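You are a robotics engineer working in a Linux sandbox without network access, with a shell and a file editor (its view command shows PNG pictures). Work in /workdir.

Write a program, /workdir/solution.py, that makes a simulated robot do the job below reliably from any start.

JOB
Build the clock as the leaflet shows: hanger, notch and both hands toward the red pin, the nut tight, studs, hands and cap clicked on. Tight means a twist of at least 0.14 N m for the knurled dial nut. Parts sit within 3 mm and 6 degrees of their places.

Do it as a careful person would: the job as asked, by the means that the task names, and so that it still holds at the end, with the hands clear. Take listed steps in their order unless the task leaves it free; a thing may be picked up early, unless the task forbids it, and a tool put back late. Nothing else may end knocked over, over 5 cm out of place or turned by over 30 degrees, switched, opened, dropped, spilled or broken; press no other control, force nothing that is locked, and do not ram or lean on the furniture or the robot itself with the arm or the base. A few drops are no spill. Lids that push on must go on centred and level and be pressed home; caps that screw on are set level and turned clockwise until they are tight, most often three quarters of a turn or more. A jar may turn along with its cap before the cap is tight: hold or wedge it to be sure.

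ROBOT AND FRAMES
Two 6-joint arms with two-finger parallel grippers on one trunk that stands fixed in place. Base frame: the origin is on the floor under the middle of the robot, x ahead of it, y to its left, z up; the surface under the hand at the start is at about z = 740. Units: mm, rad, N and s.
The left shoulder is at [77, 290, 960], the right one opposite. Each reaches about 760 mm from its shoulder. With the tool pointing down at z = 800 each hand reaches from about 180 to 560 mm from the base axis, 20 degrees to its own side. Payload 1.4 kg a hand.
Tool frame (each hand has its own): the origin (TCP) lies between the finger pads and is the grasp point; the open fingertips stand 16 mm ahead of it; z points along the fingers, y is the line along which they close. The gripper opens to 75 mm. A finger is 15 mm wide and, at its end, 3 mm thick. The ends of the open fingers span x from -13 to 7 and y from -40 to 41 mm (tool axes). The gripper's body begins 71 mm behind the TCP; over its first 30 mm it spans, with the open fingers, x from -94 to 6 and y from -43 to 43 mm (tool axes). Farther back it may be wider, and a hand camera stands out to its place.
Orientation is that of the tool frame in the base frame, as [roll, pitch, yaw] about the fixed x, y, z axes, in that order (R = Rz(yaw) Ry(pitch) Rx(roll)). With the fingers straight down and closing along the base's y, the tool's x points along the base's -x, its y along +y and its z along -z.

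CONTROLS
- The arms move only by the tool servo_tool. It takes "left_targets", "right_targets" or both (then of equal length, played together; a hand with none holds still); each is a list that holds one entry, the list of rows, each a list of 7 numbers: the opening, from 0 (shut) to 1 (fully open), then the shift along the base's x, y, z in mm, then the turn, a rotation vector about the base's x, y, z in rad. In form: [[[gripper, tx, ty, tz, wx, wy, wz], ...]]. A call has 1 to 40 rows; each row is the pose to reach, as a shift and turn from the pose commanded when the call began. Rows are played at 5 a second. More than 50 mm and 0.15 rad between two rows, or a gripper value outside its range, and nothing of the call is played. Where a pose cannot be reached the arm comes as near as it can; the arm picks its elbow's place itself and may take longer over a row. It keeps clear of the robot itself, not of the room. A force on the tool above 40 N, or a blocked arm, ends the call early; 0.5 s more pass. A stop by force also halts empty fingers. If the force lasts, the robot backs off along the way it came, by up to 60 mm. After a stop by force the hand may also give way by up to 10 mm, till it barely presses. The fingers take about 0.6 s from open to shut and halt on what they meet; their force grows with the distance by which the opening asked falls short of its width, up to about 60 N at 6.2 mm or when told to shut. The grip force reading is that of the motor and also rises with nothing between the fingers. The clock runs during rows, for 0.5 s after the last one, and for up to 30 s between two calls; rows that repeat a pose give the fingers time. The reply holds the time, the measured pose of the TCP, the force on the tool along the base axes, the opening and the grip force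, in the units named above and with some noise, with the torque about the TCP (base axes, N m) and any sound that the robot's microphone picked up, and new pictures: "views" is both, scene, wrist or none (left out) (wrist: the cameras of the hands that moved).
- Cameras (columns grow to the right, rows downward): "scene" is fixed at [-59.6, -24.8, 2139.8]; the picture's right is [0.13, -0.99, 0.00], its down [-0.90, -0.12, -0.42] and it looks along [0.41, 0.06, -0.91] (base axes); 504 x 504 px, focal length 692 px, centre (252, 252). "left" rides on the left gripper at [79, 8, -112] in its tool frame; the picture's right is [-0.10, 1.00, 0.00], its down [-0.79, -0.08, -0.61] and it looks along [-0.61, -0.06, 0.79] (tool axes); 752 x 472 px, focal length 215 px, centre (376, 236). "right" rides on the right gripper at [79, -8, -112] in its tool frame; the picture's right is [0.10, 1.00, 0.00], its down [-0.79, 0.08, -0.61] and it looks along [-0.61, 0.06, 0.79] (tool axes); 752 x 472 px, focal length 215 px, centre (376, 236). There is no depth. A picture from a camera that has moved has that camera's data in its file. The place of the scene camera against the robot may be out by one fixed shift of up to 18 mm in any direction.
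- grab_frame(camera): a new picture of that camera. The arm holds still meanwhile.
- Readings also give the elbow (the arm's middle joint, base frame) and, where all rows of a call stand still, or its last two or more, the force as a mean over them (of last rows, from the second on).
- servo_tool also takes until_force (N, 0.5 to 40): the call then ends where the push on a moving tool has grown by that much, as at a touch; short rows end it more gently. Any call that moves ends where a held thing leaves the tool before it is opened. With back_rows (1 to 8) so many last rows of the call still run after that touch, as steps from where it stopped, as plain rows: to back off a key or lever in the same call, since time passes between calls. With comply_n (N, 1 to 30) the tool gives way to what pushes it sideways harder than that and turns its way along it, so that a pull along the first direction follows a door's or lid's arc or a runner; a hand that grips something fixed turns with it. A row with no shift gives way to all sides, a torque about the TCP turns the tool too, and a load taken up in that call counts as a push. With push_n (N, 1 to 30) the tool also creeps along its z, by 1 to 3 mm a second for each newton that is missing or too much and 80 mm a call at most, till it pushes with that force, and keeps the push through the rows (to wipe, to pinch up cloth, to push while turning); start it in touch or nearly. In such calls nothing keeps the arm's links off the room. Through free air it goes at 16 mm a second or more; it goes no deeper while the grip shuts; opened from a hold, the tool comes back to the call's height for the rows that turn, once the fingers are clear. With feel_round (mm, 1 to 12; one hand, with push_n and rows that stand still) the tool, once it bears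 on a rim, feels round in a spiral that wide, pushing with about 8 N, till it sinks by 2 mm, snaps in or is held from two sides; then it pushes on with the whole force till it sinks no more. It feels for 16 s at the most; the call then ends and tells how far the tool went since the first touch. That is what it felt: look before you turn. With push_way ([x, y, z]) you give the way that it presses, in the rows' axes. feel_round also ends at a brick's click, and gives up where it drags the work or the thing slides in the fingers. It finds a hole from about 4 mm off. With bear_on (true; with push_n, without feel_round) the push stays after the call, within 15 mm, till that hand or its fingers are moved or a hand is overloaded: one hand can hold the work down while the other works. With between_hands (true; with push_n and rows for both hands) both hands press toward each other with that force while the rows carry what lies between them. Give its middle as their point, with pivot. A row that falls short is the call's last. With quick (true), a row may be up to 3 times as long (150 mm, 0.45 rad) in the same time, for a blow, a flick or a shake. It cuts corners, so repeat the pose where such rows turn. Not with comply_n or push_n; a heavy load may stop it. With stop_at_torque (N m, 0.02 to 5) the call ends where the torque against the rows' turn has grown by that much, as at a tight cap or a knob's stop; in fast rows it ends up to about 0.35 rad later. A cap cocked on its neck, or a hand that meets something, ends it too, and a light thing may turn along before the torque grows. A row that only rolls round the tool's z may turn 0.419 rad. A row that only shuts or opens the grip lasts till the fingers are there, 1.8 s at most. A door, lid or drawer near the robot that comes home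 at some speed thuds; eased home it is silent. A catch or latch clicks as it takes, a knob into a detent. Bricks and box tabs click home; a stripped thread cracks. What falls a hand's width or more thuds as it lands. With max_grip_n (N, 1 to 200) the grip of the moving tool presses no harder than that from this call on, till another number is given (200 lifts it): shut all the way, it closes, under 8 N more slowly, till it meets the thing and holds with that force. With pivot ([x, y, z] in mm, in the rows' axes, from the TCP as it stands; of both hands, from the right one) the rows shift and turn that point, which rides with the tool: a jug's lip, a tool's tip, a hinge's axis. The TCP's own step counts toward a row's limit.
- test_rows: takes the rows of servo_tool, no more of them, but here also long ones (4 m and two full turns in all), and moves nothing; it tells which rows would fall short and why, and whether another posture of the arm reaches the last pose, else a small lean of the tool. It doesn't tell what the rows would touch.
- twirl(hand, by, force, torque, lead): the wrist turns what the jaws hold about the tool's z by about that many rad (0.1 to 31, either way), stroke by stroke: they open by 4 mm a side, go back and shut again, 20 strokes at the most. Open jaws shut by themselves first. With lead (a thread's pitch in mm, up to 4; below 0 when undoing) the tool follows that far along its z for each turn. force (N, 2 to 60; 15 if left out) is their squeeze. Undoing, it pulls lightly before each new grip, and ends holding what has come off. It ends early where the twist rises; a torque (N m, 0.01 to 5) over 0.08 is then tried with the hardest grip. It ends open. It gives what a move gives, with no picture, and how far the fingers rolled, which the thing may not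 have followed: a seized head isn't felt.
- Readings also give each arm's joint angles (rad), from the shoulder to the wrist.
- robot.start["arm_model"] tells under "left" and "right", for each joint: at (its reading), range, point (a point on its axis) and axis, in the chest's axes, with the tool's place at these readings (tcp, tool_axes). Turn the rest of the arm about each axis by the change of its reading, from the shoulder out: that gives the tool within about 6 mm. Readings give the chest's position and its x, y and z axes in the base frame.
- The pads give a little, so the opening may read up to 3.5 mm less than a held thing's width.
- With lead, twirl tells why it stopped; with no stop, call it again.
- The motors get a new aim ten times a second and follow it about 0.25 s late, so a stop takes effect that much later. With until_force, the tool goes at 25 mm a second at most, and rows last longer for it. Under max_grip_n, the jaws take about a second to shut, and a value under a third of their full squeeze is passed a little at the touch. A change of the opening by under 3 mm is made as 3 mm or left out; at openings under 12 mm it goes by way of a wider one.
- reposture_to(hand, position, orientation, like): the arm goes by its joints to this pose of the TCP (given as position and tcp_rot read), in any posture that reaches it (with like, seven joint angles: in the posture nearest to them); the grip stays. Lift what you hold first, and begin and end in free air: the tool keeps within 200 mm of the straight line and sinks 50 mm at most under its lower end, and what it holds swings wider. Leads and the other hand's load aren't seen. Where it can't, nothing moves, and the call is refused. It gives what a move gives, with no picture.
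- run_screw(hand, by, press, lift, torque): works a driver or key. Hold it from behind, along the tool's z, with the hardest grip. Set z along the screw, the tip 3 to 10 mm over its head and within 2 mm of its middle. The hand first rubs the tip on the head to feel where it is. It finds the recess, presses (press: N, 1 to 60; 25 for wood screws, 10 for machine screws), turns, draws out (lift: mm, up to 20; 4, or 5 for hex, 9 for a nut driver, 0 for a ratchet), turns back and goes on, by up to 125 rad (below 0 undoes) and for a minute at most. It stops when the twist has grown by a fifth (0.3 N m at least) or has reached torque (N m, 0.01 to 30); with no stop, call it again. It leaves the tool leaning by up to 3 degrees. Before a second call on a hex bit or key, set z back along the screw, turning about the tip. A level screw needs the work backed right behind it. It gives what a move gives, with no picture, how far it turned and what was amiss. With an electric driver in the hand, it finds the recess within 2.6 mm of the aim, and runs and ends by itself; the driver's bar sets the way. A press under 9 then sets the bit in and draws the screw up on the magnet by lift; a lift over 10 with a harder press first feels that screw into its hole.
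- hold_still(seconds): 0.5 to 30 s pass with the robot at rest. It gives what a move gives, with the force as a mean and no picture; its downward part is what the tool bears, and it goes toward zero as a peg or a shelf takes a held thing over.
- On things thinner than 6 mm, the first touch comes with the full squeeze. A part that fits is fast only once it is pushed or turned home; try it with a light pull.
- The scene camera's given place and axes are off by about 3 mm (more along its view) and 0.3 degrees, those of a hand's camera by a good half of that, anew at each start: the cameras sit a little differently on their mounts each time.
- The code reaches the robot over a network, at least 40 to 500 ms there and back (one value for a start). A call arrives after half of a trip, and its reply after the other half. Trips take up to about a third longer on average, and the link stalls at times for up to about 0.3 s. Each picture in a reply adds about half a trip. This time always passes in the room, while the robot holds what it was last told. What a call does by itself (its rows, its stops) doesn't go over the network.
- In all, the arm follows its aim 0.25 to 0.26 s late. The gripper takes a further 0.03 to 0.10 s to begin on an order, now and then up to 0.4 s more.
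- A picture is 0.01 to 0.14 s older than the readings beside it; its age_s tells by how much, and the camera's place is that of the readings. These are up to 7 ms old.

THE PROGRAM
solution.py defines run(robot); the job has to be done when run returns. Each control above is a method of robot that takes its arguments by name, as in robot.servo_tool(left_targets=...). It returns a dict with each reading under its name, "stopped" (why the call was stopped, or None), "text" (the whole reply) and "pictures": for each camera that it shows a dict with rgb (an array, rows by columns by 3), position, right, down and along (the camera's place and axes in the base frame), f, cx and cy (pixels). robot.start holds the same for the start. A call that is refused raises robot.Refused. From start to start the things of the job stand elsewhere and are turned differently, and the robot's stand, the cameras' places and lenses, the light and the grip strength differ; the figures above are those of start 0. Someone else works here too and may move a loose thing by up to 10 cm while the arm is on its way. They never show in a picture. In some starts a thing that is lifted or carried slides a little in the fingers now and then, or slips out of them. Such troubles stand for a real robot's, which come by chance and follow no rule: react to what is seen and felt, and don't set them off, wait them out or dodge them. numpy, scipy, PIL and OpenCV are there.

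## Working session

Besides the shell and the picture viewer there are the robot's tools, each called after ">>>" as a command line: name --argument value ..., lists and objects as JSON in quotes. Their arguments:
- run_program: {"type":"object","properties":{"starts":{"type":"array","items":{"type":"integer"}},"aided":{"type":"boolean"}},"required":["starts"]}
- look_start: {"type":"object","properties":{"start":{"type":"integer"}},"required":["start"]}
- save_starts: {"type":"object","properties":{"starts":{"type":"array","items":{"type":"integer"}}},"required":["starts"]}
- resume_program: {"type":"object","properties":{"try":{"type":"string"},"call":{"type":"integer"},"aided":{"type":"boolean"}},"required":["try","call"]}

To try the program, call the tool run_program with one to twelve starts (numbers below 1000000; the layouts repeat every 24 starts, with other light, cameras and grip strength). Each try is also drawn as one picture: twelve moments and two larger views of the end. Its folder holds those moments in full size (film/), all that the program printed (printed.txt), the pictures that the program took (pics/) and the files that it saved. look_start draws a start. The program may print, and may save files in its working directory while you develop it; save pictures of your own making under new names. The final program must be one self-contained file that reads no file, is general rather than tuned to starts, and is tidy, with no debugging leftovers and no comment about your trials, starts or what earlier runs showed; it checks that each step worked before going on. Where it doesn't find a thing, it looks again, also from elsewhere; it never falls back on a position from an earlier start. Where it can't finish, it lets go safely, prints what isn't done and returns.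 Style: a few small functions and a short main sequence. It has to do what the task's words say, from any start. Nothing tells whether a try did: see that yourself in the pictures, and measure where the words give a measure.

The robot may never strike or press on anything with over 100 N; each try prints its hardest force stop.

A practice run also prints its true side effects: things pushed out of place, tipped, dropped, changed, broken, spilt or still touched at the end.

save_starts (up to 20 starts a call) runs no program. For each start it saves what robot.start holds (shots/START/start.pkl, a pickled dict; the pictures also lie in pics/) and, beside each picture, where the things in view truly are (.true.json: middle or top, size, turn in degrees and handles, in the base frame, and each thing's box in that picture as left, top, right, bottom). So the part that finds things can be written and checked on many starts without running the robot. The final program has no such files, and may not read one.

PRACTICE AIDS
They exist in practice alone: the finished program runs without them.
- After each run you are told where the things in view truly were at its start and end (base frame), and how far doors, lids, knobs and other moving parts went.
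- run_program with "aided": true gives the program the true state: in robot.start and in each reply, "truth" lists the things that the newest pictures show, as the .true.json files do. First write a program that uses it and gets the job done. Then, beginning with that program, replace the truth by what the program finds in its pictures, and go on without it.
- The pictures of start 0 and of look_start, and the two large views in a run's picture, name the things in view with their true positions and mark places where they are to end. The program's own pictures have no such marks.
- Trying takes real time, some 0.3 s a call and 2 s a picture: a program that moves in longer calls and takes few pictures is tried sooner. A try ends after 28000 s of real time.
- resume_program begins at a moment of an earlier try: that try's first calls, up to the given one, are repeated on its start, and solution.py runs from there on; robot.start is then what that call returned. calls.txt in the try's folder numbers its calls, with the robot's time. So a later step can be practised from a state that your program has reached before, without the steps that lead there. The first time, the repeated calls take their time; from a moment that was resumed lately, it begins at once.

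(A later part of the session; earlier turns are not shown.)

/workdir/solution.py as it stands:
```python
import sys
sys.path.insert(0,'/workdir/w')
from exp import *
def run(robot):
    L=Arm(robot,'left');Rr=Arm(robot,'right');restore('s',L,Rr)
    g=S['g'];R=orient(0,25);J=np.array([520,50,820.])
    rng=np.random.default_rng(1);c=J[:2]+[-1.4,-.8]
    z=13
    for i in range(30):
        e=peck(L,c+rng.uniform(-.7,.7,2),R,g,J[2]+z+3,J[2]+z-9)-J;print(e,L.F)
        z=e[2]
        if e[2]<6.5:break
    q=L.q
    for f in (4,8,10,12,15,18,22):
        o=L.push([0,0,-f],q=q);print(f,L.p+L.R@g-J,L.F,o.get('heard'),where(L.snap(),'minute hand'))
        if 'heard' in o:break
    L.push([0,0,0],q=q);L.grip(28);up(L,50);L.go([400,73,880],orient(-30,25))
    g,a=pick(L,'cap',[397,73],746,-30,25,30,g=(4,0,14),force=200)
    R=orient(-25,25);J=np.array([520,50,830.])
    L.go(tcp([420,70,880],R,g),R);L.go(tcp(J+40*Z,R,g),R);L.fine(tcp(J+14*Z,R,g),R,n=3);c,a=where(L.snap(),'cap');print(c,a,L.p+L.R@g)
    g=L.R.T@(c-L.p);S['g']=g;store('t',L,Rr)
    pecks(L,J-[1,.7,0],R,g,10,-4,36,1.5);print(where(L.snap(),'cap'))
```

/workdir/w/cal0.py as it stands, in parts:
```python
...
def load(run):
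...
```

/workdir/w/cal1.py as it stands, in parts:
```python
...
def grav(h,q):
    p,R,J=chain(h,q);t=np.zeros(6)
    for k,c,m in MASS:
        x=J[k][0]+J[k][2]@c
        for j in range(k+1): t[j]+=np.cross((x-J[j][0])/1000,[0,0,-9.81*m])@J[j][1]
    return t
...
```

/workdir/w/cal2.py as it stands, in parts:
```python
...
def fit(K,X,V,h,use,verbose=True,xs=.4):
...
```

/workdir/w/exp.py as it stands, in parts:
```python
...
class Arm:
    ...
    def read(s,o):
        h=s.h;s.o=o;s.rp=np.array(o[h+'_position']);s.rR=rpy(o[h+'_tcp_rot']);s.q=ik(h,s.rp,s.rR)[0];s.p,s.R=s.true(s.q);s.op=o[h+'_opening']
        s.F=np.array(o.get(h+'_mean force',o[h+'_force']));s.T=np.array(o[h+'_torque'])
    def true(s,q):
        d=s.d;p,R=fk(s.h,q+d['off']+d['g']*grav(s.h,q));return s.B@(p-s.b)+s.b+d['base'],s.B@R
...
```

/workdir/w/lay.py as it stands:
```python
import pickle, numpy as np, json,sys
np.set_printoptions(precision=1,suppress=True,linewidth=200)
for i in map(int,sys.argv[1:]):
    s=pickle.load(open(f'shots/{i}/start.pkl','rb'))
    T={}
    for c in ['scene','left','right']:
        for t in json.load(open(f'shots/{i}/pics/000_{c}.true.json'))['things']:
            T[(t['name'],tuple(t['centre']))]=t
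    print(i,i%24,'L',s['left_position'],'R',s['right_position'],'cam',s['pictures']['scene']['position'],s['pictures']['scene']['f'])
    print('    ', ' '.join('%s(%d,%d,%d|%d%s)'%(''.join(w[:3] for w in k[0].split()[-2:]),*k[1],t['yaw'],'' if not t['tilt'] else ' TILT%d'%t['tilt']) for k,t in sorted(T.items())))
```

View /workdir/w/a.png

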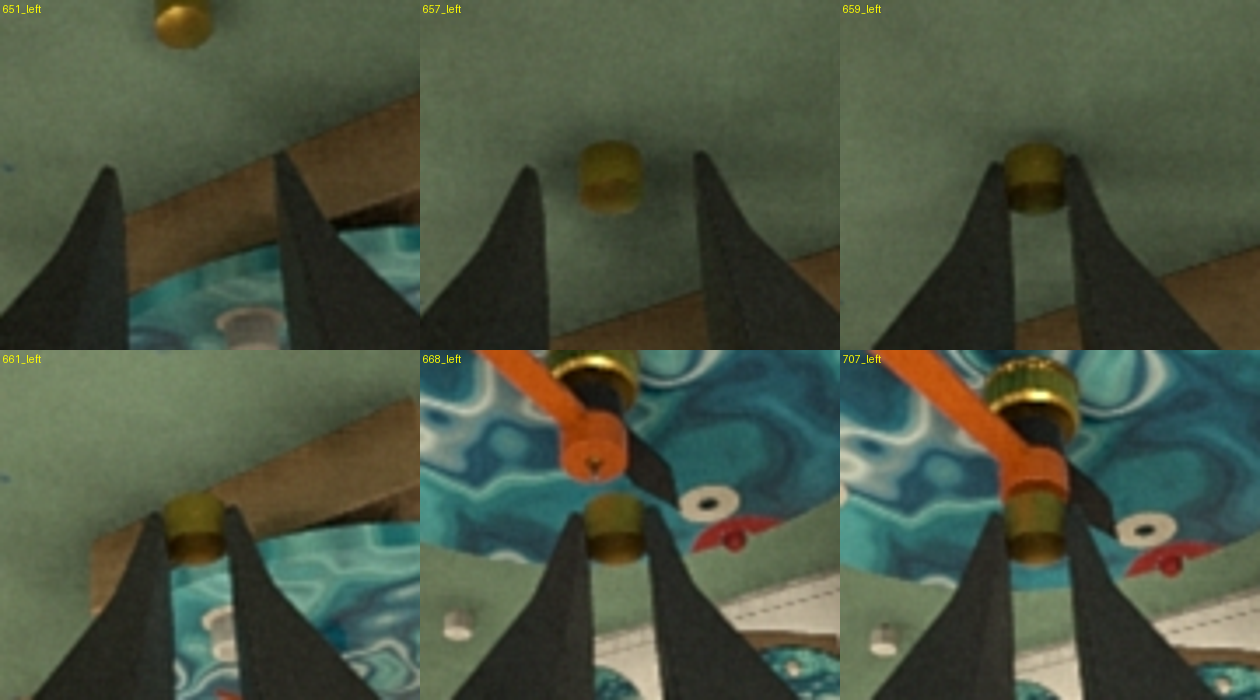

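```bash
cd /workdir
python3 - <<'E'
import pickle,numpy as np,json
np.set_printoptions(precision=2,suppress=True,linewidth=200)
for i in range(24):
    s=pickle.load(open(f'shots/{i}/start.pkl','rb'))
    T={}
    for c in ['scene','left','right']:
        for t in json.load(open(f'shots/{i}/pics/000_{c}.true.json'))['things']: T[(t['name'],tuple(t['centre']))]=t
    lf=[t for t in T.values() if 'leaf' in t['name']]
    P=s['pictures']
    print(i,[round(P[c]['f'],1) for c in('left','right')],P['left']['cx'],s['left_position'],s['right_position'],s['chest position'],[(t['centre'],t['size'],t['yaw'],t['tilt']) for t in lf], max(t['centre'][0] for t in T.values() if 'leaf' not in t['name']))
E
python3 w/lay.py $(seq 0 23) | grep -v cam
```

```text
0 [215.2, 215.2] 376.0 [303.8, 137.3, 979.5] [274.9, -442.7, 977.0] [-0.0, -0.0, 960.0] [] 671.0
1 [215.2, 215.2] 376.0 [325.5, 222.6, 979.5] [296.3, -401.6, 976.9] [-0.0, 0.1, 960.1] [] 681.0
2 [215.2, 215.2] 376.0 [299.1, 146.6, 1016.8] [298.0, -149.5, 1027.7] [-0.2, -0.2, 960.0] [] 743.0
3 [215.2, 215.2] 376.0 [287.6, 272.7, 1002.1] [294.8, -404.5, 977.3] [0.2, -0.1, 959.8] [] 643.0
4 [215.2, 215.2] 376.0 [292.8, 300.6, 979.1] [303.5, -388.2, 975.6] [-0.0, -0.2, 960.0] [] 656.0
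5 [215.2, 215.2] 376.0 [283.2, 179.4, 1004.4] [268.9, -57.2, 979.0] [0.0, 0.0, 959.9] [] 672.0
6 [215.2, 215.2] 376.0 [308.4, 128.0, 979.5] [307.3, -131.0, 979.4] [-0.1, 0.1, 959.8] [] 706.0
7 [215.2, 215.2] 376.0 [344.3, 325.3, 979.3] [302.3, -386.4, 976.4] [0.0, -0.0, 959.9] [] 720.0
8 [215.2, 215.2] 376.0 [282.3, 277.7, 979.1] [271.1, -29.4, 979.2] [0.1, 0.0, 960.1] [] 720.0
9 [215.2, 215.2] 376.0 [349.0, 248.9, 978.3] [283.0, -430.7, 976.3] [0.1, 0.2, 960.1] [] 625.0
10 [215.2, 215.2] 376.0 [290.8, 164.7, 1021.0] [286.3, -431.5, 978.2] [0.1, -0.2, 959.9] [] 611.0
11 [215.2, 215.2] 376.0 [292.6, 164.8, 1005.2] [309.9, -126.7, 978.8] [-0.0, 0.1, 960.0] [] 767.0
12 [215.2, 215.2] 376.0 [316.5, 112.9, 979.2] [293.7, -161.1, 979.2] [0.0, 0.1, 959.9] [] 611.0
13 [215.2, 215.2] 376.0 [283.7, 305.9, 1030.6] [309.1, -375.4, 976.3] [0.0, -0.1, 959.9] [] 597.0
14 [215.2, 215.2] 376.0 [305.4, 251.9, 979.1] [289.8, -417.0, 975.8] [-0.1, -0.1, 960.0] [] 638.0
15 [215.2, 215.2] 376.0 [286.7, 173.9, 1017.2] [275.9, -440.3, 1000.0] [-0.1, 0.0, 960.1] [] 575.0
16 [215.2, 215.2] 376.0 [304.5, 139.9, 978.7] [301.9, -142.3, 979.2] [0.0, -0.1, 960.0] [] 667.0
17 [215.2, 215.2] 376.0 [301.9, 255.1, 1008.8] [294.7, -407.0, 977.4] [0.1, -0.1, 959.8] [] 668.0
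18 [215.2, 215.2] 376.0 [307.2, 251.1, 1030.0] [263.0, -76.1, 979.1] [0.0, 0.2, 960.0] [] 628.0
19 [215.2, 215.2] 376.0 [325.2, 222.1, 979.2] [296.8, -406.3, 976.3] [0.0, -0.0, 960.1] [] 739.0
20 [215.2, 215.2] 376.0 [339.8, 203.3, 979.2] [275.7, -441.8, 1006.1] [-0.1, -0.1, 960.0] [] 732.0
21 [215.2, 215.2] 376.0 [306.9, 132.8, 1008.1] [257.5, -465.9, 977.5] [0.1, -0.1, 960.1] [] 682.0
22 [215.2, 215.2] 376.0 [269.9, 49.9, 979.7] [324.0, -225.8, 979.3] [0.0, 0.1, 959.9] [] 649.0
23 [215.2, 215.2] 376.0 [274.1, 282.8, 978.8] [271.9, -21.6, 979.0] [-0.0, 0.1, 960.2] [] 680.0
     brawas(513,-109,741|163) cencap(397,73,745|-75) clomov(321,99,769|75) houstu(386,-160,747|162) houstu(412,-64,747|130) houstu(484,-323,747|104) houstu(671,-122,747|149) dianut(369,-5,744|168) minhan(454,424,744|110) poudia(575,285,795|-125) rubwas(388,-110,741|148) houhan(497,338,744|-66)
     brawas(417,-90,741|150) cencap(397,-214,745|-32) clomov(448,269,769|-179) houstu(396,-280,747|159) houstu(415,165,747|-145) houstu(477,-3,747|-29) houstu(536,-261,747|-98) dianut(607,-251,744|29) minhan(681,236,744|-49) poudia(625,335,795|-125) rubwas(405,-10,741|-151) houhan(454,391,744|-115)
     brawas(354,-180,741|-173) cencap(537,-195,745|151) clomov(382,207,769|-147) houstu(392,-348,747|-153) houstu(492,-200,747|-72) houstu(687,-255,747|-155) houstu(739,-244,747|-104) dianut(743,-293,744|-12) minhan(645,122,744|137) poudia(575,235,795|-125) rubwas(405,-72,741|-155) houhan(494,274,744|88)
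     brawas(418,-109,741|-153) cencap(370,-135,745|-70) clomov(405,124,769|-108) houstu(399,-54,747|101) houstu(478,8,747|132) houstu(631,-250,747|27 TILT92) houstu(643,-111,747|-4) dianut(382,57,744|97) minhan(465,330,744|-59) poudia(625,335,795|-125) rubwas(518,-27,741|-171) houhan(415,502,744|-2)
     brawas(322,-77,741|-164) cencap(626,-52,745|-165) clomov(382,310,769|104) houstu(372,174,747|173) houstu(403,59,747|-85) houstu(595,-126,747|37) houstu(656,144,747|-102) dianut(272,-45,744|158) minhan(382,562,744|-18) poudia(575,335,795|-125) rubwas(502,-37,741|-145) houhan(395,209,744|81)
     brawas(431,50,741|167) cencap(494,-6,745|-36) clomov(322,118,769|-63) houstu(459,-198,747|-167) houstu(543,-36,747|-160) houstu(544,18,747|69) houstu(672,169,747|5) dianut(553,-227,744|55) minhan(467,442,744|-132) poudia(575,385,795|-125) rubwas(375,17,741|154) houhan(431,227,744|173)
     brawas(418,-158,741|179) cencap(578,-30,745|38) clomov(643,-6,769|-177) houstu(370,-154,747|-128) houstu(412,-58,747|148) houstu(466,-173,747|-9) houstu(706,150,747|137) dianut(522,-35,744|-119) minhan(500,428,744|-103) poudia(575,335,795|-125) rubwas(502,-119,741|-165) houhan(348,133,744|-134)
     brawas(435,33,741|-174) cencap(720,158,745|-119) clomov(406,136,769|-59) houstu(531,54,747|118) houstu(535,329,747|70) houstu(599,-244,747|29) houstu(638,-205,747|172) dianut(457,-185,744|122) minhan(385,319,744|-170) poudia(625,385,795|-125) rubwas(485,44,741|152) houhan(444,472,744|148)
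     brawas(358,-102,741|-174) cencap(358,131,745|-179) clomov(307,294,769|119) houstu(428,-254,747|146) houstu(581,-10,747|-54 TILT180) houstu(606,230,747|-103) houstu(690,143,747|59) dianut(720,-173,744|84) minhan(376,522,744|-29) poudia(575,335,795|-125) rubwas(478,-13,741|147) houhan(446,272,744|169)
     brawas(403,-139,741|160) cencap(594,-138,745|132) clomov(332,143,769|178) houstu(350,-98,747|12) houstu(417,-23,747|118) houstu(541,-318,747|-81) houstu(558,-406,747|-37) dianut(432,-229,744|-174) minhan(498,210,744|98) poudia(625,235,795|-125) rubwas(542,-152,741|-174) houhan(519,421,744|110)
     brawas(470,-145,741|168) cencap(376,12,745|37) clomov(352,184,769|108) houstu(367,74,747|62) houstu(533,-246,747|66) houstu(538,-78,747|-140) dianut(611,-115,744|-21) minhan(585,465,744|-71) poudia(575,335,795|-125) rubwas(320,51,741|178) houhan(357,471,744|-87)
     brawas(410,-115,741|-169) cencap(444,-218,745|-72) clomov(409,219,769|177) houstu(402,-60,747|4) houstu(450,-113,747|-137) houstu(679,-231,747|175) houstu(767,-245,747|55) dianut(392,-218,744|98) minhan(350,28,744|147) poudia(625,235,795|-125) rubwas(522,-140,741|-173) houhan(445,122,744|94)
     brawas(450,-209,741|163) cencap(551,-51,745|175) clomov(249,102,769|-137) houstu(362,-230,747|136) houstu(431,-38,747|44) houstu(535,-59,746|58 TILT48) houstu(611,-173,747|-159) dianut(521,-116,744|-163) minhan(492,181,744|-61) poudia(575,285,795|-125) rubwas(484,-56,741|170) houhan(364,-35,744|-52)
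     brawas(401,-68,741|151) cencap(516,-95,745|46) clomov(265,294,769|178) houstu(397,-116,747|-39) houstu(435,52,747|161) houstu(509,226,747|48) houstu(597,-189,747|20) dianut(327,-77,744|-45) minhan(317,407,744|2) poudia(575,385,795|-125) rubwas(337,58,741|165) houhan(349,252,744|151)
     brawas(358,-59,741|149) cencap(526,-100,745|176) clomov(338,260,769|-107) houstu(341,-113,747|-153) houstu(405,-68,747|-164) houstu(631,-278,747|-173) dianut(638,-219,744|126) minhan(315,335,744|68) poudia(575,285,795|-125) rubwas(404,-25,741|-169) houhan(474,511,744|151)
     brawas(378,-166,741|147) cencap(397,-270,745|-66) clomov(313,246,769|69) houstu(242,-227,747|85) houstu(437,70,747|11) houstu(533,-55,747|-18) dianut(470,-239,744|98) minhan(382,4,744|107) poudia(575,285,795|-125) rubwas(474,-78,741|179) houhan(537,185,744|-63)
     brawas(424,-52,741|-160) cencap(351,-191,745|-110) clomov(369,248,769|149) houstu(400,-168,747|168) houstu(482,-345,747|82) houstu(604,-321,747|-158) houstu(667,-101,747|132) dianut(355,-86,744|39) minhan(466,465,744|-6) poudia(575,285,795|-125) rubwas(422,-108,741|-177) houhan(438,170,744|-6)
     brawas(412,-97,741|180) cencap(668,118,745|7) clomov(361,345,769|90) houstu(390,35,747|-157) houstu(533,-74,747|0) houstu(611,-84,747|157) houstu(642,-117,747|5) dianut(341,-50,744|104) minhan(228,320,744|151) poudia(575,335,795|-125) rubwas(336,36,741|163) houhan(462,328,744|93)
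     brawas(508,44,741|-161) cencap(435,126,745|-179) clomov(346,300,769|-166) houstu(378,-89,747|52) houstu(408,220,747|14) houstu(572,-245,747|-135) houstu(590,10,747|118) dianut(364,-187,744|-75) minhan(502,495,744|62) poudia(575,385,795|-125) rubwas(384,28,741|-157) houhan(628,307,744|61)
     brawas(411,-37,741|144) cencap(739,-190,745|-33) clomov(362,230,769|-40) houstu(396,-202,747|74) houstu(482,-152,747|-148) houstu(581,16,747|-65) houstu(632,269,747|-139) dianut(447,103,744|-92) minhan(468,247,744|99) poudia(625,385,795|-125) rubwas(404,82,741|-168) houhan(499,446,744|-71)
     brawas(563,-4,741|150) cencap(732,56,745|145) clomov(396,105,769|92) houstu(426,-118,756|154) houstu(456,-35,747|-61) houstu(540,-174,747|26) houstu(636,242,747|109) dianut(419,-113,744|-165) minhan(388,196,744|-106) poudia(625,335,795|-125) rubwas(493,16,741|169) houhan(509,242,744|-84)
     brawas(398,-190,741|-176) clomov(379,105,769|4) houstu(339,-247,747|-154) houstu(520,-163,747|4) houstu(558,-183,747|2 TILT92) houstu(682,-386,747|121) dianut(456,-379,744|86) minhan(481,100,744|-103) poudia(575,185,795|-125) rubwas(513,-240,741|175) houhan(539,305,744|-97)
     brawas(471,-363,741|177) cencap(344,-545,745|-58) clomov(303,119,769|70) houstu(283,-362,747|-93) houstu(438,-36,747|149) houstu(643,-248,747|76) houstu(649,-286,747|-114) dianut(389,-119,744|21) minhan(424,65,744|-68) poudia(575,85,795|-125) rubwas(455,-250,741|-146) houhan(567,170,744|-94)
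     brawas(373,58,741|-156) cencap(390,3,745|-59) clomov(418,145,769|-5) houstu(531,-36,747|-117) houstu(569,38,747|60) houstu(575,77,747|145) houstu(680,125,747|-116) dianut(319,206,744|64) minhan(501,286,744|-165) poudia(575,385,795|-125) rubwas(468,44,741|164) houhan(279,472,744|-16)
```

```bash
cd /workdir; cat > w/t8.py <<'E'
import sys;sys.path.insert(0,'w')
from cal2 import *
np.set_printoptions(precision=3)
D={s:pickle.load(open(f'w/cal{s}.pkl','rb')) for s in (0,7,16)}
for s in D:
  for h in('left','right'):
    f=fit(*D[s],h,['off','mp','mr','base','baser','g','dq'],True)
print(np.array([grav('left',v['q']) for v in D[0][2] if v['h']=='left']).std(0),np.array([grav('left',v['q']) for v in D[0][2] if v['h']=='left']).mean(0))
print(len(D[0][2]))
E
python3 w/t8.py; cat runs/006_start0/solution.py | head -60
```

```text
left ['off', 'mp', 'mr', 'base', 'baser', 'g', 'dq'] cost 254 median 0.31 p90 1.83
     off [-0.467  0.573 -0.296  2.566  1.004  0.763] mp [-0.597 -0.183 -0.617] mr [0.229 0.008 0.019] base [12.424 -0.856 -1.959] baser [ 0.137 -1.152] g [0.    0.044 0.088 0.465 0.878 0.   ] dq [-0.131 -0.011  0.012  0.019 -0.084  0.089]
right ['off', 'mp', 'mr', 'base', 'baser', 'g', 'dq'] cost 92 median 0.26 p90 0.59
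     off [-0.256  0.177  0.115  2.28   1.483  0.989] mp [-0.299  2.28   1.628] mr [0.032 0.069 0.014] base [ 9.224 -4.552 -0.695] baser [-0.101 -0.813] g [-0.     0.062 -0.039  0.711  1.461 -0.   ] dq [-0.122  0.023  0.049 -0.001 -0.08   0.074]
left ['off', 'mp', 'mr', 'base', 'baser', 'g', 'dq'] cost 215 median 0.28 p90 1.21
     off [-0.003  0.189 -0.247  1.778 -1.218 -4.123] mp [-1.367 -0.119 -0.548] mr [0.265 0.108 0.032] base [10.196  5.14  -0.732] baser [ 0.245 -0.267] g [ 0.     0.043  0.064  0.338  0.34  -0.   ] dq [-0.115 -0.036 -0.012  0.031 -0.058  0.125]
right ['off', 'mp', 'mr', 'base', 'baser', 'g', 'dq'] cost 114 median 0.24 p90 0.63
     off [-0.329  0.245  1.148  1.261  1.259  0.56 ] mp [ 2.457  1.101 -0.418] mr [ 0.135 -0.13  -0.122] base [ 8.815 -2.054  1.991] baser [ 0.01  -1.027] g [ 0.     0.054 -0.077  0.768  1.375  0.   ] dq [-0.122 -0.013  0.027 -0.    -0.089 -0.025]
left ['off', 'mp', 'mr', 'base', 'baser', 'g', 'dq'] cost 245 median 0.31 p90 3.42
     off [-0.346 -0.067 -0.723 -1.504  1.152  0.946] mp [-2.647 -0.333 -0.953] mr [-0.04   0.063  0.064] base [-6.403 -2.379 -3.954] baser [-0.056 -0.431] g [-0.     0.066  0.072 -0.153 -0.073  0.   ] dq [-0.101 -0.051 -0.025 -0.001 -0.021 -0.035]
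right ['off', 'mp', 'mr', 'base', 'baser', 'g', 'dq'] cost 162 median 0.29 p90 0.77
     off [-0.336  0.484  0.167  2.731  2.46   1.87 ] mp [-1.855  0.276  1.14 ] mr [ 0.161 -0.079 -0.041] base [12.487 -7.712 -3.853] baser [ 0.25  -1.354] g [0.    0.051 0.022 0.467 0.854 0.   ] dq [-0.136 -0.004  0.029  0.004 -0.031  0.121]
[0.    2.026 0.197 0.202 0.078 0.   ] [0.    7.386 5.106 0.427 0.015 0.   ]
52
import os, pickle, time, sys
sys.path.insert(0,'/workdir/w')
from kin import *
LOG=[]
class Arm:
    def __init__(s,robot,h):
        s.r=robot;s.h=h;s.p=np.array(robot.start[h+'_position']);s.R=rpy(robot.start[h+'_tcp_rot']);s.g=1
    def go(s,p,R,g=None,step=30,views=None,hold=2,**k):
        if g is not None:s.g=g
        d=np.array(p)-s.p;w=Rot.from_matrix(R@s.R.T).as_rotvec()
        n=int(max(1,np.ceil(np.linalg.norm(d)/step),np.ceil(np.linalg.norm(w)/.12)))
        rows=[[s.g,*(d*(i/n)),*(w*(i/n))] for i in list(range(1,n+1))+[n]*hold]
        if views:k['views']=views
        o=s.r.servo_tool(**{s.h+'_targets':[rows]},**k)
        s.p=np.array(p,float);s.R=R
        LOG.append((s.h,s.p,R,o))
        e=np.round(o[s.h+'_position']-s.p,1)
        if o['stopped'] or np.abs(e).max()>12: print(s.h,s.p,e,o['stopped'])
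        return o
def run(robot):
    rng=np.random.default_rng(1)
    A={h:Arm(robot,h) for h in('left','right')}
    A['right'].go([280,-420,980],orient(0,0))
    for h in A:
        s=1 if h=='left' else -1
        P=[]
        while len(P)<26:
            p=np.array([rng.uniform(300,660),s*rng.uniform(-100,400),rng.uniform(880,940)])
            az=np.degrees(np.arctan2(p[1]-300*s,p[0]-60))
            R=orient(az+rng.uniform(-1,1)*rng.choice([25,100]),rng.uniform(0,35))
            q,m=ik(h,p,R)
            if m>15 and abs(q[3])<1.45 and abs(q[5])<1.9 and abs(q[4])<1: P.append((q[5],p,R))
        P.sort(key=lambda a:a[0])
        for i,(_,p,R) in enumerate(P): A[h].go(p,R,views='wrist',g=[1,0,.5,.2][i%4],hold=4)
        A[h].go([300,400*s,970],orient(0,0),g=1)
    pickle.dump((robot.start,LOG),open('log.pkl','wb'))
```

```bash
mkdir -p /workdir/src; cd /workdir; cat > src/a_geometry.py <<'E'
"""Builds the poured-clock kit on its jig with two soft-jointed arms.

The hand cameras survey the table, which finds the parts and calibrates both
arms against them. Each part is then fetched (by way of a free spot if it lies
awkwardly), felt onto its seat and checked. Lengths are in mm, poses are 4x4
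matrices in the table's frame, and angles are degrees except for the joints.
"""
import itertools

import cv2
import numpy as np
from numpy.linalg import inv, norm
from scipy.optimize import least_squares
from scipy.spatial.transform import Rotation

X, Y, Z = np.eye(3)
TABLE = 740.0


class Trouble(Exception):
    """A step didn't work."""


# ---------------------------------------------------------------- geometry

def frame(shift=(0, 0, 0), turn=(0, 0, 0)):
    """Poses from shifts and rotation vectors; leading axes broadcast."""
    shift, turn = np.broadcast_arrays(np.asarray(shift, float), np.asarray(turn, float))
    pose = np.zeros(shift.shape[:-1] + (4, 4))
    rotation = Rotation.from_rotvec(turn.reshape(-1, 3).copy()).as_matrix()
    pose[..., :3, :3] = rotation.reshape(shift.shape + (3,))
    pose[..., :3, 3] = shift
    pose[..., 3, 3] = 1
    return pose


def about(axis, degrees):
    return frame(turn=np.multiply.outer(np.radians(degrees), axis))


def place(pose):
    return pose[..., :3, 3]


def turn_of(pose):
    return Rotation.from_matrix(pose[..., :3, :3]).as_rotvec()


def carry(pose, points):
    return points @ np.swapaxes(pose[..., :3, :3], -1, -2) + place(pose)[..., None, :]


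def raised(pose, height):
    return frame(np.multiply.outer(height, Z)) @ pose


def heading_of(vector):
    return np.degrees(np.arctan2(vector[..., 1], vector[..., 0]))


def yaw_of(pose):
    return heading_of(pose[..., :3, 0])


def lean_of(pose):
    return np.degrees(np.arccos(np.clip(pose[..., 2, 2], -1, 1)))


def wrapped(degrees):
    return (degrees + 180) % 360 - 180


def attitude(heading, tilt, roll=0):
    """The tool pointing down, then tilted forward toward a heading."""
    return about(Z, heading) @ about(Y, 180 - np.asarray(tilt)) @ about(Z, roll)


def aimed(spot, turn, point):
    """The tool's pose with that attitude which puts its own point on a spot."""
    return frame(spot) @ turn @ frame(-np.asarray(point, float))


def disc(diameter, low, high, x=0, y=0):
    angle = np.linspace(0, 2 * np.pi, 16 if diameter < 40 else 64, endpoint=False)
    rim = np.c_[np.cos(angle), np.sin(angle)] * diameter / 2 + (x, y)
    return np.array([(*point, z) for z in (low, high) for point in rim])


def box(*spans):
    return np.array(list(itertools.product(*spans)), float)


# -------------------------------------------------------------- kinematics

AXES = np.array([Z, Y, Y, Y, Z, X])
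LINKS = frame([(20, 0, 0), (0, 0, 264), (245, 0, 60), (74, 0, 0), (0, 0, 0), (166.3, 0, -44)])
FLANGE = about(Y, 90)
LOWEST = np.array([-1.9, -1.4, -1.4, -1.48, -1.45, -2.0])
HIGHEST = np.array([1.9, 1.95, 1.3, 1.48, 1.45, 2.0])
WEIGHTS = ((1, (0, 0, 132), 11.8), (2, (122, 0, 60), 8.8), (3, (50, 0, 20), 4.4),
           (4, (30, 0, 0), 3.9), (5, (60, 0, 0), 5.9))    # link, centre, N
STIFFNESS = np.array([80, 80, 80, 10, 10, 10.0])          # N m / rad
FRICTION = np.array([3, 7, 5, 4, 3, 3]) / 1000            # rad by which a joint trails
PLAY = np.array([2.1, 0, 0, 0, 1.0, 0]) / 1000            # rad by which a link trails its motor


def chain(q):
    """The six joints' frames and the tool's pose, from the arm's root."""
    turns, pose, joints = frame(turn=q[..., None] * AXES), np.eye(4), []
    for j in range(6):
        joints.append(pose @ turns[..., j, :, :])
        pose = joints[-1] @ LINKS[j]
    return joints, pose @ FLANGE


def joints_for(pose):
    """Inverse of chain; also gives the reach to spare, below 0 if there is no posture."""
    flange = pose @ inv(FLANGE)
    wrist = place(flange @ inv(LINKS[5]))
    swing = np.arctan2(wrist[..., 1], wrist[..., 0])
    m = about(Z, -np.degrees(swing)) @ flange
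    pitch = np.arctan2(-m[..., 2, 0], m[..., 0, 0])
    out = np.hypot(wrist[..., 0], wrist[..., 1]) - 20 - 74 * np.cos(pitch)
    up = wrist[..., 2] + 74 * np.sin(pitch)
    upper, fore, span = 264, np.hypot(245, 60), np.hypot(out, up)
    bend = np.arccos(np.clip((span ** 2 - upper ** 2 - fore ** 2) / (2 * upper * fore), -1, 1))
    shoulder = np.arctan2(out, up) - np.arctan2(fore * np.sin(bend), upper + fore * np.cos(bend))
    elbow = bend - np.arctan2(245, 60)
    q = np.stack([swing, shoulder, elbow, pitch - shoulder - elbow,
                  np.arcsin(np.clip(m[..., 1, 0], -1, 1)),
                  np.arctan2(-m[..., 1, 2], m[..., 1, 1])], -1)
    return q, np.minimum(upper + fore - span, 400 * np.minimum(q - LOWEST, HIGHEST - q).min(-1))


def jacobian(q, point=(0, 0, 0)):
    """How far a point of the tool moves for each joint's turn: (..., 6, 3), mm / rad."""
    joints, tool = chain(q)
    spot = place(tool @ frame(point))
    return np.stack([np.cross(joint[..., :3, :3] @ axis, spot - place(joint))
                     for joint, axis in zip(joints, AXES)], -2)


def gravity_torques(q):
    joints, _ = chain(q)
    torques = np.zeros(q.shape)
    for link, centre, weight in WEIGHTS:
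        spot = place(joints[link] @ frame(centre))
        for j in range(1, link + 1):
            lever = np.cross(joints[j][..., :3, :3] @ AXES[j], spot - place(joints[j]))
            torques[..., j] -= weight * lever[..., 2] / 1000
    return torques
E
cat > src/b_arm.py <<'E'


# ------------------------------------------------------------------ the arms

# What is off in an arm, as (usual value, spread): its root's shift and lean, its joints' zeros
# and their sag per N m, and its camera's shift and turn on the hand.
ROOT_SHIFT, ROOT_LEAN, ZEROS, SAG, CAMERA_SHIFT, CAMERA_TURN = (
    slice(0, 3), slice(3, 6), slice(6, 12), slice(12, 18), slice(18, 21), slice(21, 24))
USUAL, SPREAD = np.array(
    [(0, 10), (0, 8), (0, 6), (0, .008), (0, .018), (0, .001)]
    + [(0, .008), (0, .008), (0, .012), (0, .04), (0, .04), (0, .04)]
    + [(0, 1e-4), (.0009, .0004), (.0005, .0012), (.007, .007), (.012, .012), (0, 1e-4)]
    + [(0, 2)] * 3 + [(0, .003)] * 3).T


def pose_read(reply, name):
    turn = Rotation.from_euler("xyz", reply[name + "_tcp_rot"]).as_rotvec()
    return frame(reply[name + "_position"], turn)


def camera_read(picture):
    axes = np.transpose([picture[key] for key in ("right", "down", "along")])
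    return frame(picture["position"], Rotation.from_matrix(axes).as_rotvec())


class Arm:
    """One arm with its calibration. Its poses are true ones, its joints as the motors read."""

    def __init__(self, robot, name):
        self.robot, self.name = robot, name
        self.side = 1 if name == "left" else -1
        self.root = frame((60, 300 * self.side, 960))
        self.errors = USUAL.copy()
        self.mount = inv(pose_read(robot.start, name)) @ camera_read(robot.start["pictures"][name])
        self.q, self.slack = self.joints_read(robot.start), np.zeros(6)
        self.note(robot.start)
        self.aim, self.aim_known, self.gap = self.q, False, self.opening
        self.load, self.hold = None, None

    def joints_read(self, reply):
        return joints_for(inv(self.root) @ pose_read(reply, self.name))[0]

    def note(self, reply):
        q = self.joints_read(reply)
        self.slack = np.clip(self.slack + q - self.q, -PLAY, PLAY)
        self.q, self.reply = q, reply
        self.opening = reply[self.name + "_opening"]

    def true_pose(self, q, errors=None):
        e = self.errors if errors is None else errors
        tool = chain(q + e[ZEROS] + e[SAG] * gravity_torques(q))[1]
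        return self.root @ frame(e[ROOT_SHIFT], e[ROOT_LEAN]) @ tool

    def eye(self, errors=None):
        e = self.errors if errors is None else errors
        return frame(e[CAMERA_SHIFT]) @ self.mount @ frame(turn=e[CAMERA_TURN])

    @property
    def pose(self):
        return self.true_pose(self.q - self.slack)

    def solve(self, pose):
        """The joints that give a true pose, and the reach to spare there."""
        e = self.errors
        q, spare = joints_for(inv(self.root @ frame(e[ROOT_SHIFT], e[ROOT_LEAN])) @ pose)
        q = q - e[ZEROS] - e[SAG] * gravity_torques(q - e[ZEROS])
        return q, np.minimum(spare, 400 * np.minimum(q - LOWEST, HIGHEST - q).min(-1))

    def rows(self, path):
        poses, start = chain(np.array(path))[1], chain(self.aim)[1]
        moves = np.c_[place(poses) - place(start), turn_of(poses @ inv(start))]
        return {self.name + "_targets": [[[self.gap / 75, *move] for move in moves.tolist()]]}

    def play(self, path, **options):
        """Runs through joint aims, a row each; tells whether the arm did so without a stop."""
        heard = ""
        for first in range(0, len(path), 40):
            part = path[first:first + 40]
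            self.note(self.robot.servo_tool(**self.rows(part), **options))
            self.heard = heard = heard + str(self.reply.get("heard", ""))
            self.aim = part[-1]
            if self.reply["stopped"] or "out of reach" in self.reply["text"]:
                self.aim, self.aim_known = self.q, False
                return False
        return True

    def glide(self, *goals, step=30, rest=2, **options):
        """Moves by the joints through goals, at about step mm a row."""
        path, last = [], self.aim
        for goal in goals:
            poses = chain(np.linspace(last, goal, 9))[1]
            length = norm(np.diff(place(poses), axis=0), axis=1).sum()
            angle = norm(turn_of(poses[1:] @ inv(poses[:-1])), axis=1).sum()
            count = int(max(length / step, angle / min(.11, step / 200))) + 1
            path += list(np.linspace(last, goal, count + 1)[1:])
            last = goal
        return self.play(path + [last] * rest, **options)

    def go(self, *poses, **options):
        """Moves through true poses, aiming past the last by what friction holds back."""
        goals, spare = self.solve(np.array(poses))
        if spare.min() < -12:
            raise Trouble("out of reach")
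        way = goals[-1] - (goals[-2] if len(goals) > 1 else self.q)
        goals[-1] += (FRICTION + PLAY) * np.clip(way / .004, -1, 1)
        return self.glide(*goals, **options)

    def regain_aim(self):
        """After a stop the commanded pose isn't known; this sets it anew, in free air."""
        if not self.aim_known:
            pose = self.root @ chain(self.q)[1]
            self.note(self.robot.reposture_to(
                hand=self.name, position=place(pose).tolist(),
                orientation=Rotation.from_matrix(pose[:3, :3]).as_euler("xyz").tolist()))
            self.aim, self.aim_known = joints_for(inv(self.root) @ pose)[0], True

    def set_gap(self, gap, force=200):
        self.gap = gap
        self.play([self.aim] * 6, max_grip_n=force)

    def press(self, force, q, point):
        """Presses straight down from the posture q, through the joints' springiness."""
        return self.glide(q - jacobian(q, point) @ Z * force / 1000 / STIFFNESS, step=6, rest=3)
E
cat > w/design.py <<'E'
import os;os.environ['OPENBLAS_NUM_THREADS']='1'
import sys,pickle,json
for f in('a_geometry','b_arm'):exec(open(f'/workdir/src/{f}.py').read())
np.set_printoptions(precision=2,suppress=True,linewidth=200)
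class Rb:start=pickle.load(open('/workdir/shots/0/start.pkl','rb'))
A={h:Arm(Rb,h) for h in('left','right')}
def layout(i):
    T={}
    for c in ['scene','left','right']:
        for t in json.load(open(f'/workdir/shots/{i}/pics/000_{c}.true.json'))['things']: T[(t['name'],tuple(t['centre']))]=t
    L=[];O=[]
    for t in T.values():
        c=np.array(t['centre']);O.append(c)
        if any(k in t['name'] for k in('stud','wash','nut','cap')):L.append(c)
        if 'poured' in t['name']:D=c
    return np.array(L),np.array(O),D
LAY=[layout(i) for i in range(24)]
def visible(cam,P,D):
    c=carry(inv(cam),P);uv=c[...,:2]/np.maximum(c[...,2:],1)*215.2
    ok=(c[...,2]>0)&(abs(uv[...,0])<360)&(abs(uv[...,1])<225)
    ok&=~((uv[...,1]>-35)&(abs(uv[...,0])<55+(uv[...,1]+35)*1.1)&(abs(uv[...,0])<170)&((abs(uv[...,0])>45)|(uv[...,1]>70)))
    d=norm(c,axis=-1);el=-(P-place(cam)[:,None])[...,2]/d
    ok&=(c[...,2]<420)&(el>.35)
    C=place(cam)[:,None]
    for z,f in((795,lambda h:norm(h-D[:2],axis=-1)<95),(770,lambda h:(abs(h-(D[:2]+(-36,-235)))<(85,65)).all(-1))):
        ok&=~f((C+(P-C)*((C[...,2:]-z)/(C[...,2:]-P[...,2:])))[...,:2])
    return ok,uv,c
def poses(a,S):
    S=np.array(S,float);az,r,z,hd,tl,ro=S.T;s=a.side
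    sp=np.c_[60+r*np.cos(np.radians(az)),s*(300+r*np.sin(np.radians(az))),z]
    return frame(sp)@attitude(s*(az+hd),tl,s*ro)
W=[(0,420,745,0,25,0),(-35,520,800,0,28,0),(-35,520,800,-70,28,0),(-35,520,800,60,28,0),(-35,380,745,50,25,0),(20,400,745,-60,25,0),(-20,640,745,0,40,0),(-50,400,745,0,25,0)]
def score(S,lays,verbose=False):
    pre={}
    for h,a in A.items():
        q,sp=a.solve(poses(a,S))
        if sp.min()<12:return 1e9
        qw=a.solve(poses(a,W))[0]
        E=[USUAL+SPREAD*1e-3*d for d in np.r_[np.zeros((1,24)),np.eye(24)]]
        cams=np.array([a.true_pose(q,e)@a.eye(e) for e in E]);tips=np.array([a.true_pose(qw,e)@frame((0,0,14)) for e in E])
        pre[h]=cams,(place(tips[1:])-place(tips[0]))*1e3,turn_of((tips[1:]@inv(tips[0])).reshape(-1,4,4)).reshape(24,-1,3)*1e3
    out=[];miss=0
    for i in lays:
        P,O,D=LAY[i];n=len(P);H=np.zeros((48+3*n,)*2);H[:48,:48]=np.eye(48);cnt=0;best=0
        for k,h in enumerate(A):
            cams=pre[h][0];ok,uv,c=visible(cams[0],P,D)
            cc=carry(inv(cams[1:]),P);J=np.zeros((ok.sum(),2,48+3*n));J[:,:,24*k:24*k+24]=np.moveaxis((cc[...,:2]/cc[...,2:]*215.2-uv)[:,ok]*1e3,0,-1)
            vi,pi=np.nonzero(ok)
            for d in range(3):
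                cc=carry(inv(cams[0]),P+1e-3*np.eye(3)[d]);J[np.arange(len(pi)),:,48+3*pi+d]=(cc[...,:2]/cc[...,2:]*215.2-uv)[ok]*1e3
            J=J.reshape(-1,48+3*n)/.4;H+=J.T@J
            for d in range(3):H[24*k+18+d,24*k+18+d]+=(2/.4)**2
            o2,_,c2=visible(cams[0],O*[1,1,0]+[0,0,745]+(O[:,2:]>790)*60*Z,D);cnt=cnt+(o2&(c2[...,2]<330)).sum(0)
        H[48+2::3,48+2::3]+=np.eye(n)/.4**2;H[48:,48:]+=np.eye(3*n)*1e-6
        for j in(0,1,6):H[j,j]+=1e4
        C=inv(H);e=[]
        for k,h in enumerate(A):
            Ck=C[24*k:24*k+24,24*k:24*k+24]
            e.append([np.sqrt(np.einsum('iwd,ij,jwd->d',M,Ck,M)/len(W)) for M in pre[h][1:]])
        e=np.array(e);out.append(np.r_[e[:,0].ravel(),np.degrees(e[:,1]).max(0)]);miss+=np.maximum(3-cnt,0).sum()
        if verbose:print(i,out[-1],cnt)
    out=np.array(out)
    return (out**2*[1,1,3,1,1,3,10,10,10]).sum(1).mean()+miss*.3
if __name__=='__main__':
    rng=np.random.default_rng(int(sys.argv[1]));lays=[1,2,4,5,11,13,17,22,23,20]
    S=np.array([(50,300,930,0,0,0),(30,430,900,0,30,0),(20,330,980,0,5,50),(0,470,900,0,40,0),(0,280,900,0,-10,0),(-15,420,960,-40,15,0),(-30,480,890,0,25,0),(-45,300,920,0,0,-50),(-50,420,900,50,20,0),(-60,380,930,-30,25,0),(-40,450,880,-60,25,0),(0,400,880,50,25,0)],float)
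    lo=np.array([-62,260,870,-80,-15,-60]);hi=np.array([55,540,1000,80,45,60])
    best=score(S,lays);print(best);import time;t=time.time()
    while time.time()-t<240:
        T=S.copy();k=rng.integers(len(S));T[k]=np.clip(np.round((T[k]+rng.normal(size=6)*(hi-lo)*rng.choice([.08,.3])*(rng.random(6)<.6))/5)*5,lo,hi)
        if 300+T[k,1]*np.sin(np.radians(T[k,0]))<-80:continue
        s=score(T,lays)
        if s<best:best,S=s,T
    S=S[np.argsort(S[:,0])];print(best,S.astype(int).tolist());score(S,range(24),True)
E
(python3 w/design.py 0 > w/d0.txt &) ; python3 w/design.py 1 > w/d1.txt; sleep 3; cat w/d0.txt; head -2 w/d1.txt
```

```text
21.47391170370227
12.62882814186237 [[-60, 330, 885, 20, 5, 60], [-40, 520, 870, 0, 15, -15], [-40, 400, 870, 30, 45, -50], [-35, 535, 870, -75, 35, 20], [-30, 455, 875, 80, -10, 15], [-20, 460, 955, -10, 40, 10], [-10, 340, 870, 20, -15, 5], [-10, 540, 870, 0, 45, 60], [-10, 260, 870, -5, -10, -60], [-10, 405, 870, 45, 35, -5], [20, 260, 940, -25, 45, -10], [35, 440, 995, -10, 10, 40]]
0 [0.52 0.51 0.5  0.67 0.6  0.5  0.09 0.12 0.13] [11  0 12 13 17  1  7  9 17  1  4 16]
1 [0.52 0.52 0.54 0.68 0.6  0.49 0.09 0.12 0.13] [ 6  0 19 16  4  8 17  4  7  4  4  7]
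2 [0.49 0.57 0.66 0.66 0.66 0.49 0.1  0.09 0.14] [ 8  0 17  9  5  9  8  5  5  4  6  9]
3 [0.5  0.52 0.51 0.66 0.61 0.5  0.1  0.11 0.13] [13  0 15 15 15 17 17  6  7  5  4 11]
4 [0.48 0.51 0.49 0.65 0.62 0.54 0.11 0.1  0.14] [ 8  0 16 10  5  4  8  9 17  7  5  5]
5 [0.53 0.5  0.48 0.68 0.58 0.51 0.09 0.12 0.13] [11  0 18 19  6 12  9 13  8  7  4 17]
6 [0.57 0.53 0.59 0.72 0.65 0.56 0.12 0.13 0.14] [ 4  0 13  9 14  5 17  9  8 11  2  8]
7 [0.53 0.51 0.5  0.71 0.64 0.56 0.09 0.13 0.13] [13  0 17 19  9  1 12  4  6  4  8  3]
8 [0.47 0.51 0.5  0.65 0.61 0.49 0.09 0.09 0.14] [ 7  0 17 12  4  6  7  7  6  6  5 11]
9 [0.6  0.55 0.6  0.75 0.66 0.51 0.1  0.14 0.14] [11  0 12 11  7  0 11  1 19  1  7  9]
10 [0.67 0.69 0.77 0.8  0.78 0.68 0.16 0.16 0.14] [ 9  0 10 11  9 12  5 13  5  0 18]
11 [0.5  0.67 0.78 0.65 0.76 0.59 0.15 0.11 0.13] [ 7  0 12 13  7  5 17  5 17 15 13  8]
12 [0.63 0.56 0.6  0.79 0.67 0.53 0.11 0.15 0.14] [ 5  0 16  9 12 12  8 19  8 14 11 12]
13 [0.54 0.51 0.49 0.68 0.6  0.52 0.1  0.13 0.13] [ 5  0 12 17 11 13  3 19  8  8  6 13]
14 [0.57 0.57 0.58 0.73 0.67 0.54 0.12 0.13 0.13] [ 8  0 19 13  6 17  3 11  2  6 12]
15 [0.65 0.58 0.65 0.79 0.67 0.56 0.11 0.16 0.14] [ 7  0 16  9  6 17 13  4  9 19  7]
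16 [0.55 0.51 0.6  0.71 0.64 0.54 0.1  0.12 0.14] [ 6  0 15 19 13  9  2  0  6  7  3  9]
17 [0.44 0.56 0.51 0.61 0.63 0.53 0.12 0.09 0.14] [ 8  0 11 15 12 18 12  8  7  4  3  6]
18 [0.56 0.5  0.48 0.7  0.6  0.56 0.1  0.13 0.13] [ 7  0 18 16  8  7  5  7 13  1  1 12]
19 [0.5  0.52 0.49 0.65 0.6  0.47 0.09 0.11 0.13] [ 8  0 17 19 17  3 11  7  8  2  6  3]
20 [0.51 0.55 0.53 0.66 0.66 0.51 0.1  0.11 0.14] [13  0 16  9 15  5 11 19 15  5  8  3]
21 [0.79 0.65 0.85 0.97 0.89 0.64 0.14 0.18 0.15] [12  0  5  8  4  8 10 10  0  1 12]
22 [0.51 0.53 0.59 0.68 0.61 0.5  0.1  0.11 0.13] [ 7  0  7  3 12 19  3  5  6  6 19  5]
23 [0.48 0.59 0.52 0.66 0.66 0.61 0.12 0.11 0.14] [12  0 17 14  7  6  6 13  9  3  4 20]
21.47391170370227
12.52442435496496 [[-55, 460, 1000, 15, 15, -20], [-55, 260, 1000, 75, 45, 0], [-40, 510, 870, 80, 35, 0], [-40, 515, 875, -70, 25, 10], [-30, 530, 870, 0, 25, 15], [-25, 295, 870, 80, 45, 60], [-15, 305, 870, 80, -15, 35], [-5, 475, 885, 15, 5, -15], [0, 540, 890, -25, 45, 40], [15, 365, 870, -15, -15, 10], [20, 295, 995, -35, 45, -15], [25, 365, 875, 5, -15, 15]]
```

View /workdir/w/scenes3.png

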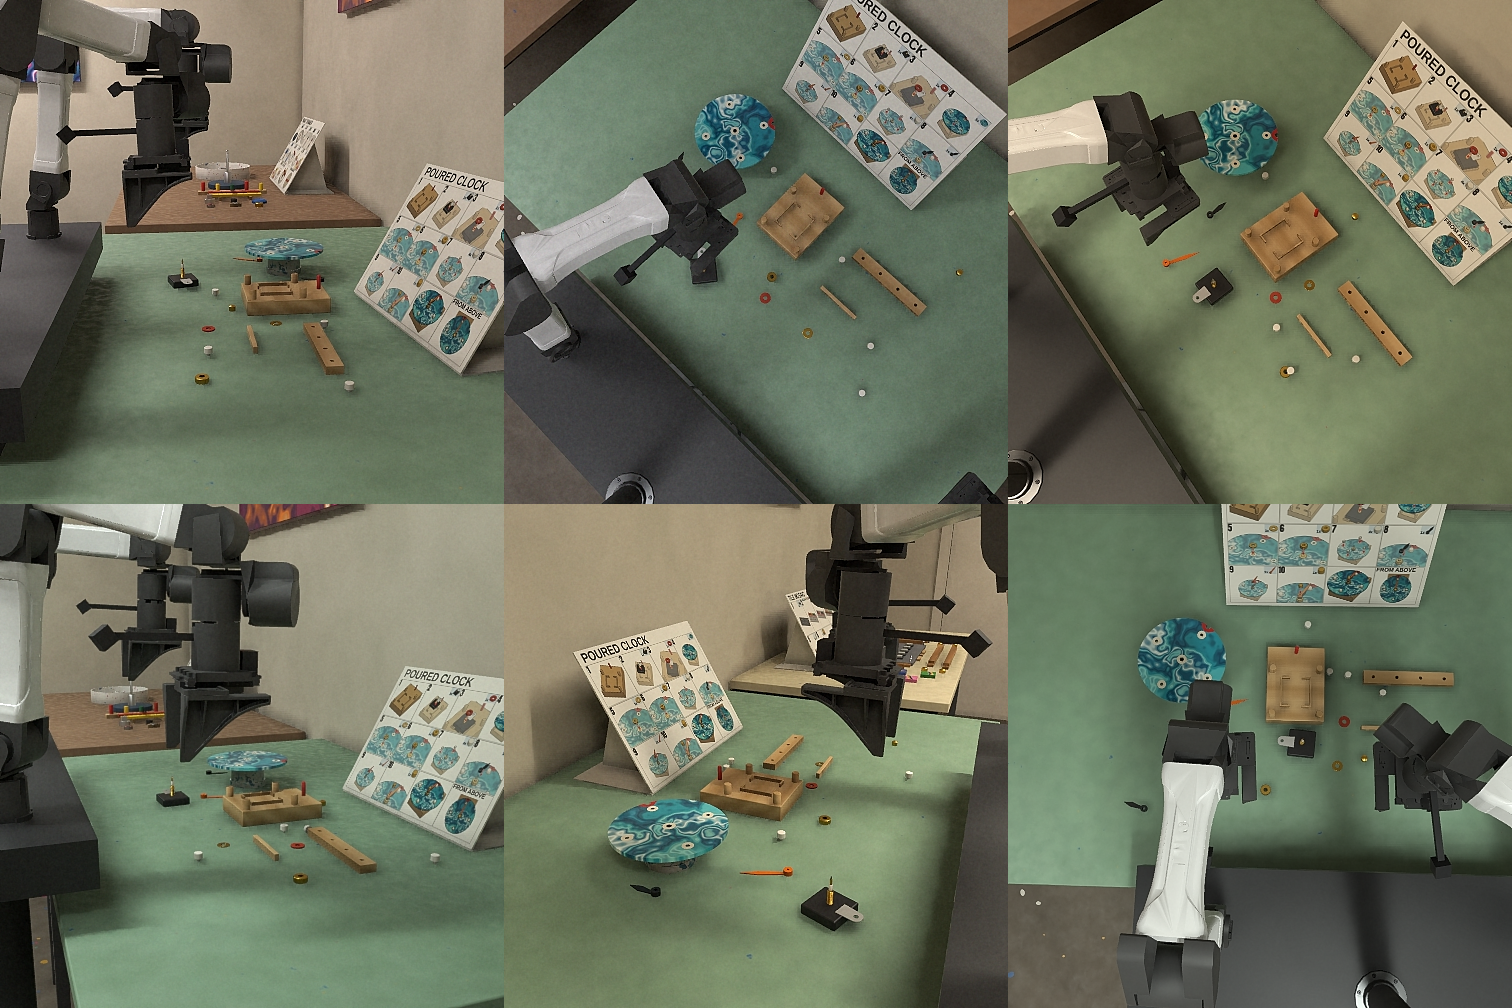

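```bash
cd /workdir; cat > solution.py <<'E'
import pickle,time
for f in('a_geometry','b_arm'):exec(open(f'/workdir/src/{f}.py').read())
S=[(45,330,960,0,5,0),(30,450,920,-10,20,30),(20,320,940,-25,30,-10),(0,490,900,15,10,-15),(-5,540,890,-10,42,50),(-10,400,875,50,30,-5),(-10,300,875,0,-12,-50),(-20,470,980,0,10,10),(-30,455,880,75,5,15),(-35,520,875,-70,30,15),(-38,520,875,0,18,-15),(-45,400,875,25,40,-45),(-55,340,890,15,0,55),(-58,440,960,-15,15,0)]
def poses(a,S):
    S=np.array(S,float);az,r,z,hd,tl,ro=S.T;s=a.side
    sp=np.c_[60+r*np.cos(np.radians(az)),s*(300+r*np.sin(np.radians(az))),z]
    return frame(sp)@attitude(s*(az+hd),tl,s*ro)
def run(robot):
    t=time.time();A=[Arm(robot,h) for h in('left','right')];L=[];T={}
    for a in A:a.regain_aim()
    for a in A:print(a.go(*poses(a,[(50,300,970,0,0,0)]),step=40))
    for a in A:
        for i,P in enumerate(poses(a,S)):
            a.gap=30 if i in(2,6,12) else 75
            ok=a.go(P,step=40)
            if not ok:print(a.name,i,a.reply['text'].split('\n')[0:3],[l for l in a.reply['text'].split('\n') if 'reach' in l]);a.regain_aim()
            o=robot.grab_frame(camera=a.name);a.note(o);p=dict(o['pictures'][a.name]);p['rgb']=cv2.imencode('.png',p['rgb'])[1]
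            L.append(dict(h=a.name,q=a.q,slack=a.slack,aim=a.aim,op=a.opening,pic=p,truth=o.get('truth'),reply={k:v for k,v in o.items() if k not in('pictures','truth')}))
        a.go(*poses(a,[(50,300,970,0,0,0)]),step=40)
    st=dict(robot.start);st['pictures']={k:{**v,'rgb':None} for k,v in st['pictures'].items()}
    pickle.dump((st,L),open('survey.pkl','wb'));print('real',time.time()-t)
E
python3 - <<'E'
import sys;sys.argv=['',0]
exec(open('/workdir/w/design.py').read().split("if __name__")[0])
exec([l for l in open('/workdir/solution.py') if l.startswith('S=')][0])
print(A['left'].solve(poses(A['left'],S))[1]);print(score(S,range(24),True))
E
```

```text
[103.96  86.71 203.43  14.   118.82 156.75 120.49 -82.39  35.8   27.71  24.33 240.82 122.71  47.07]
1000000000.0
```

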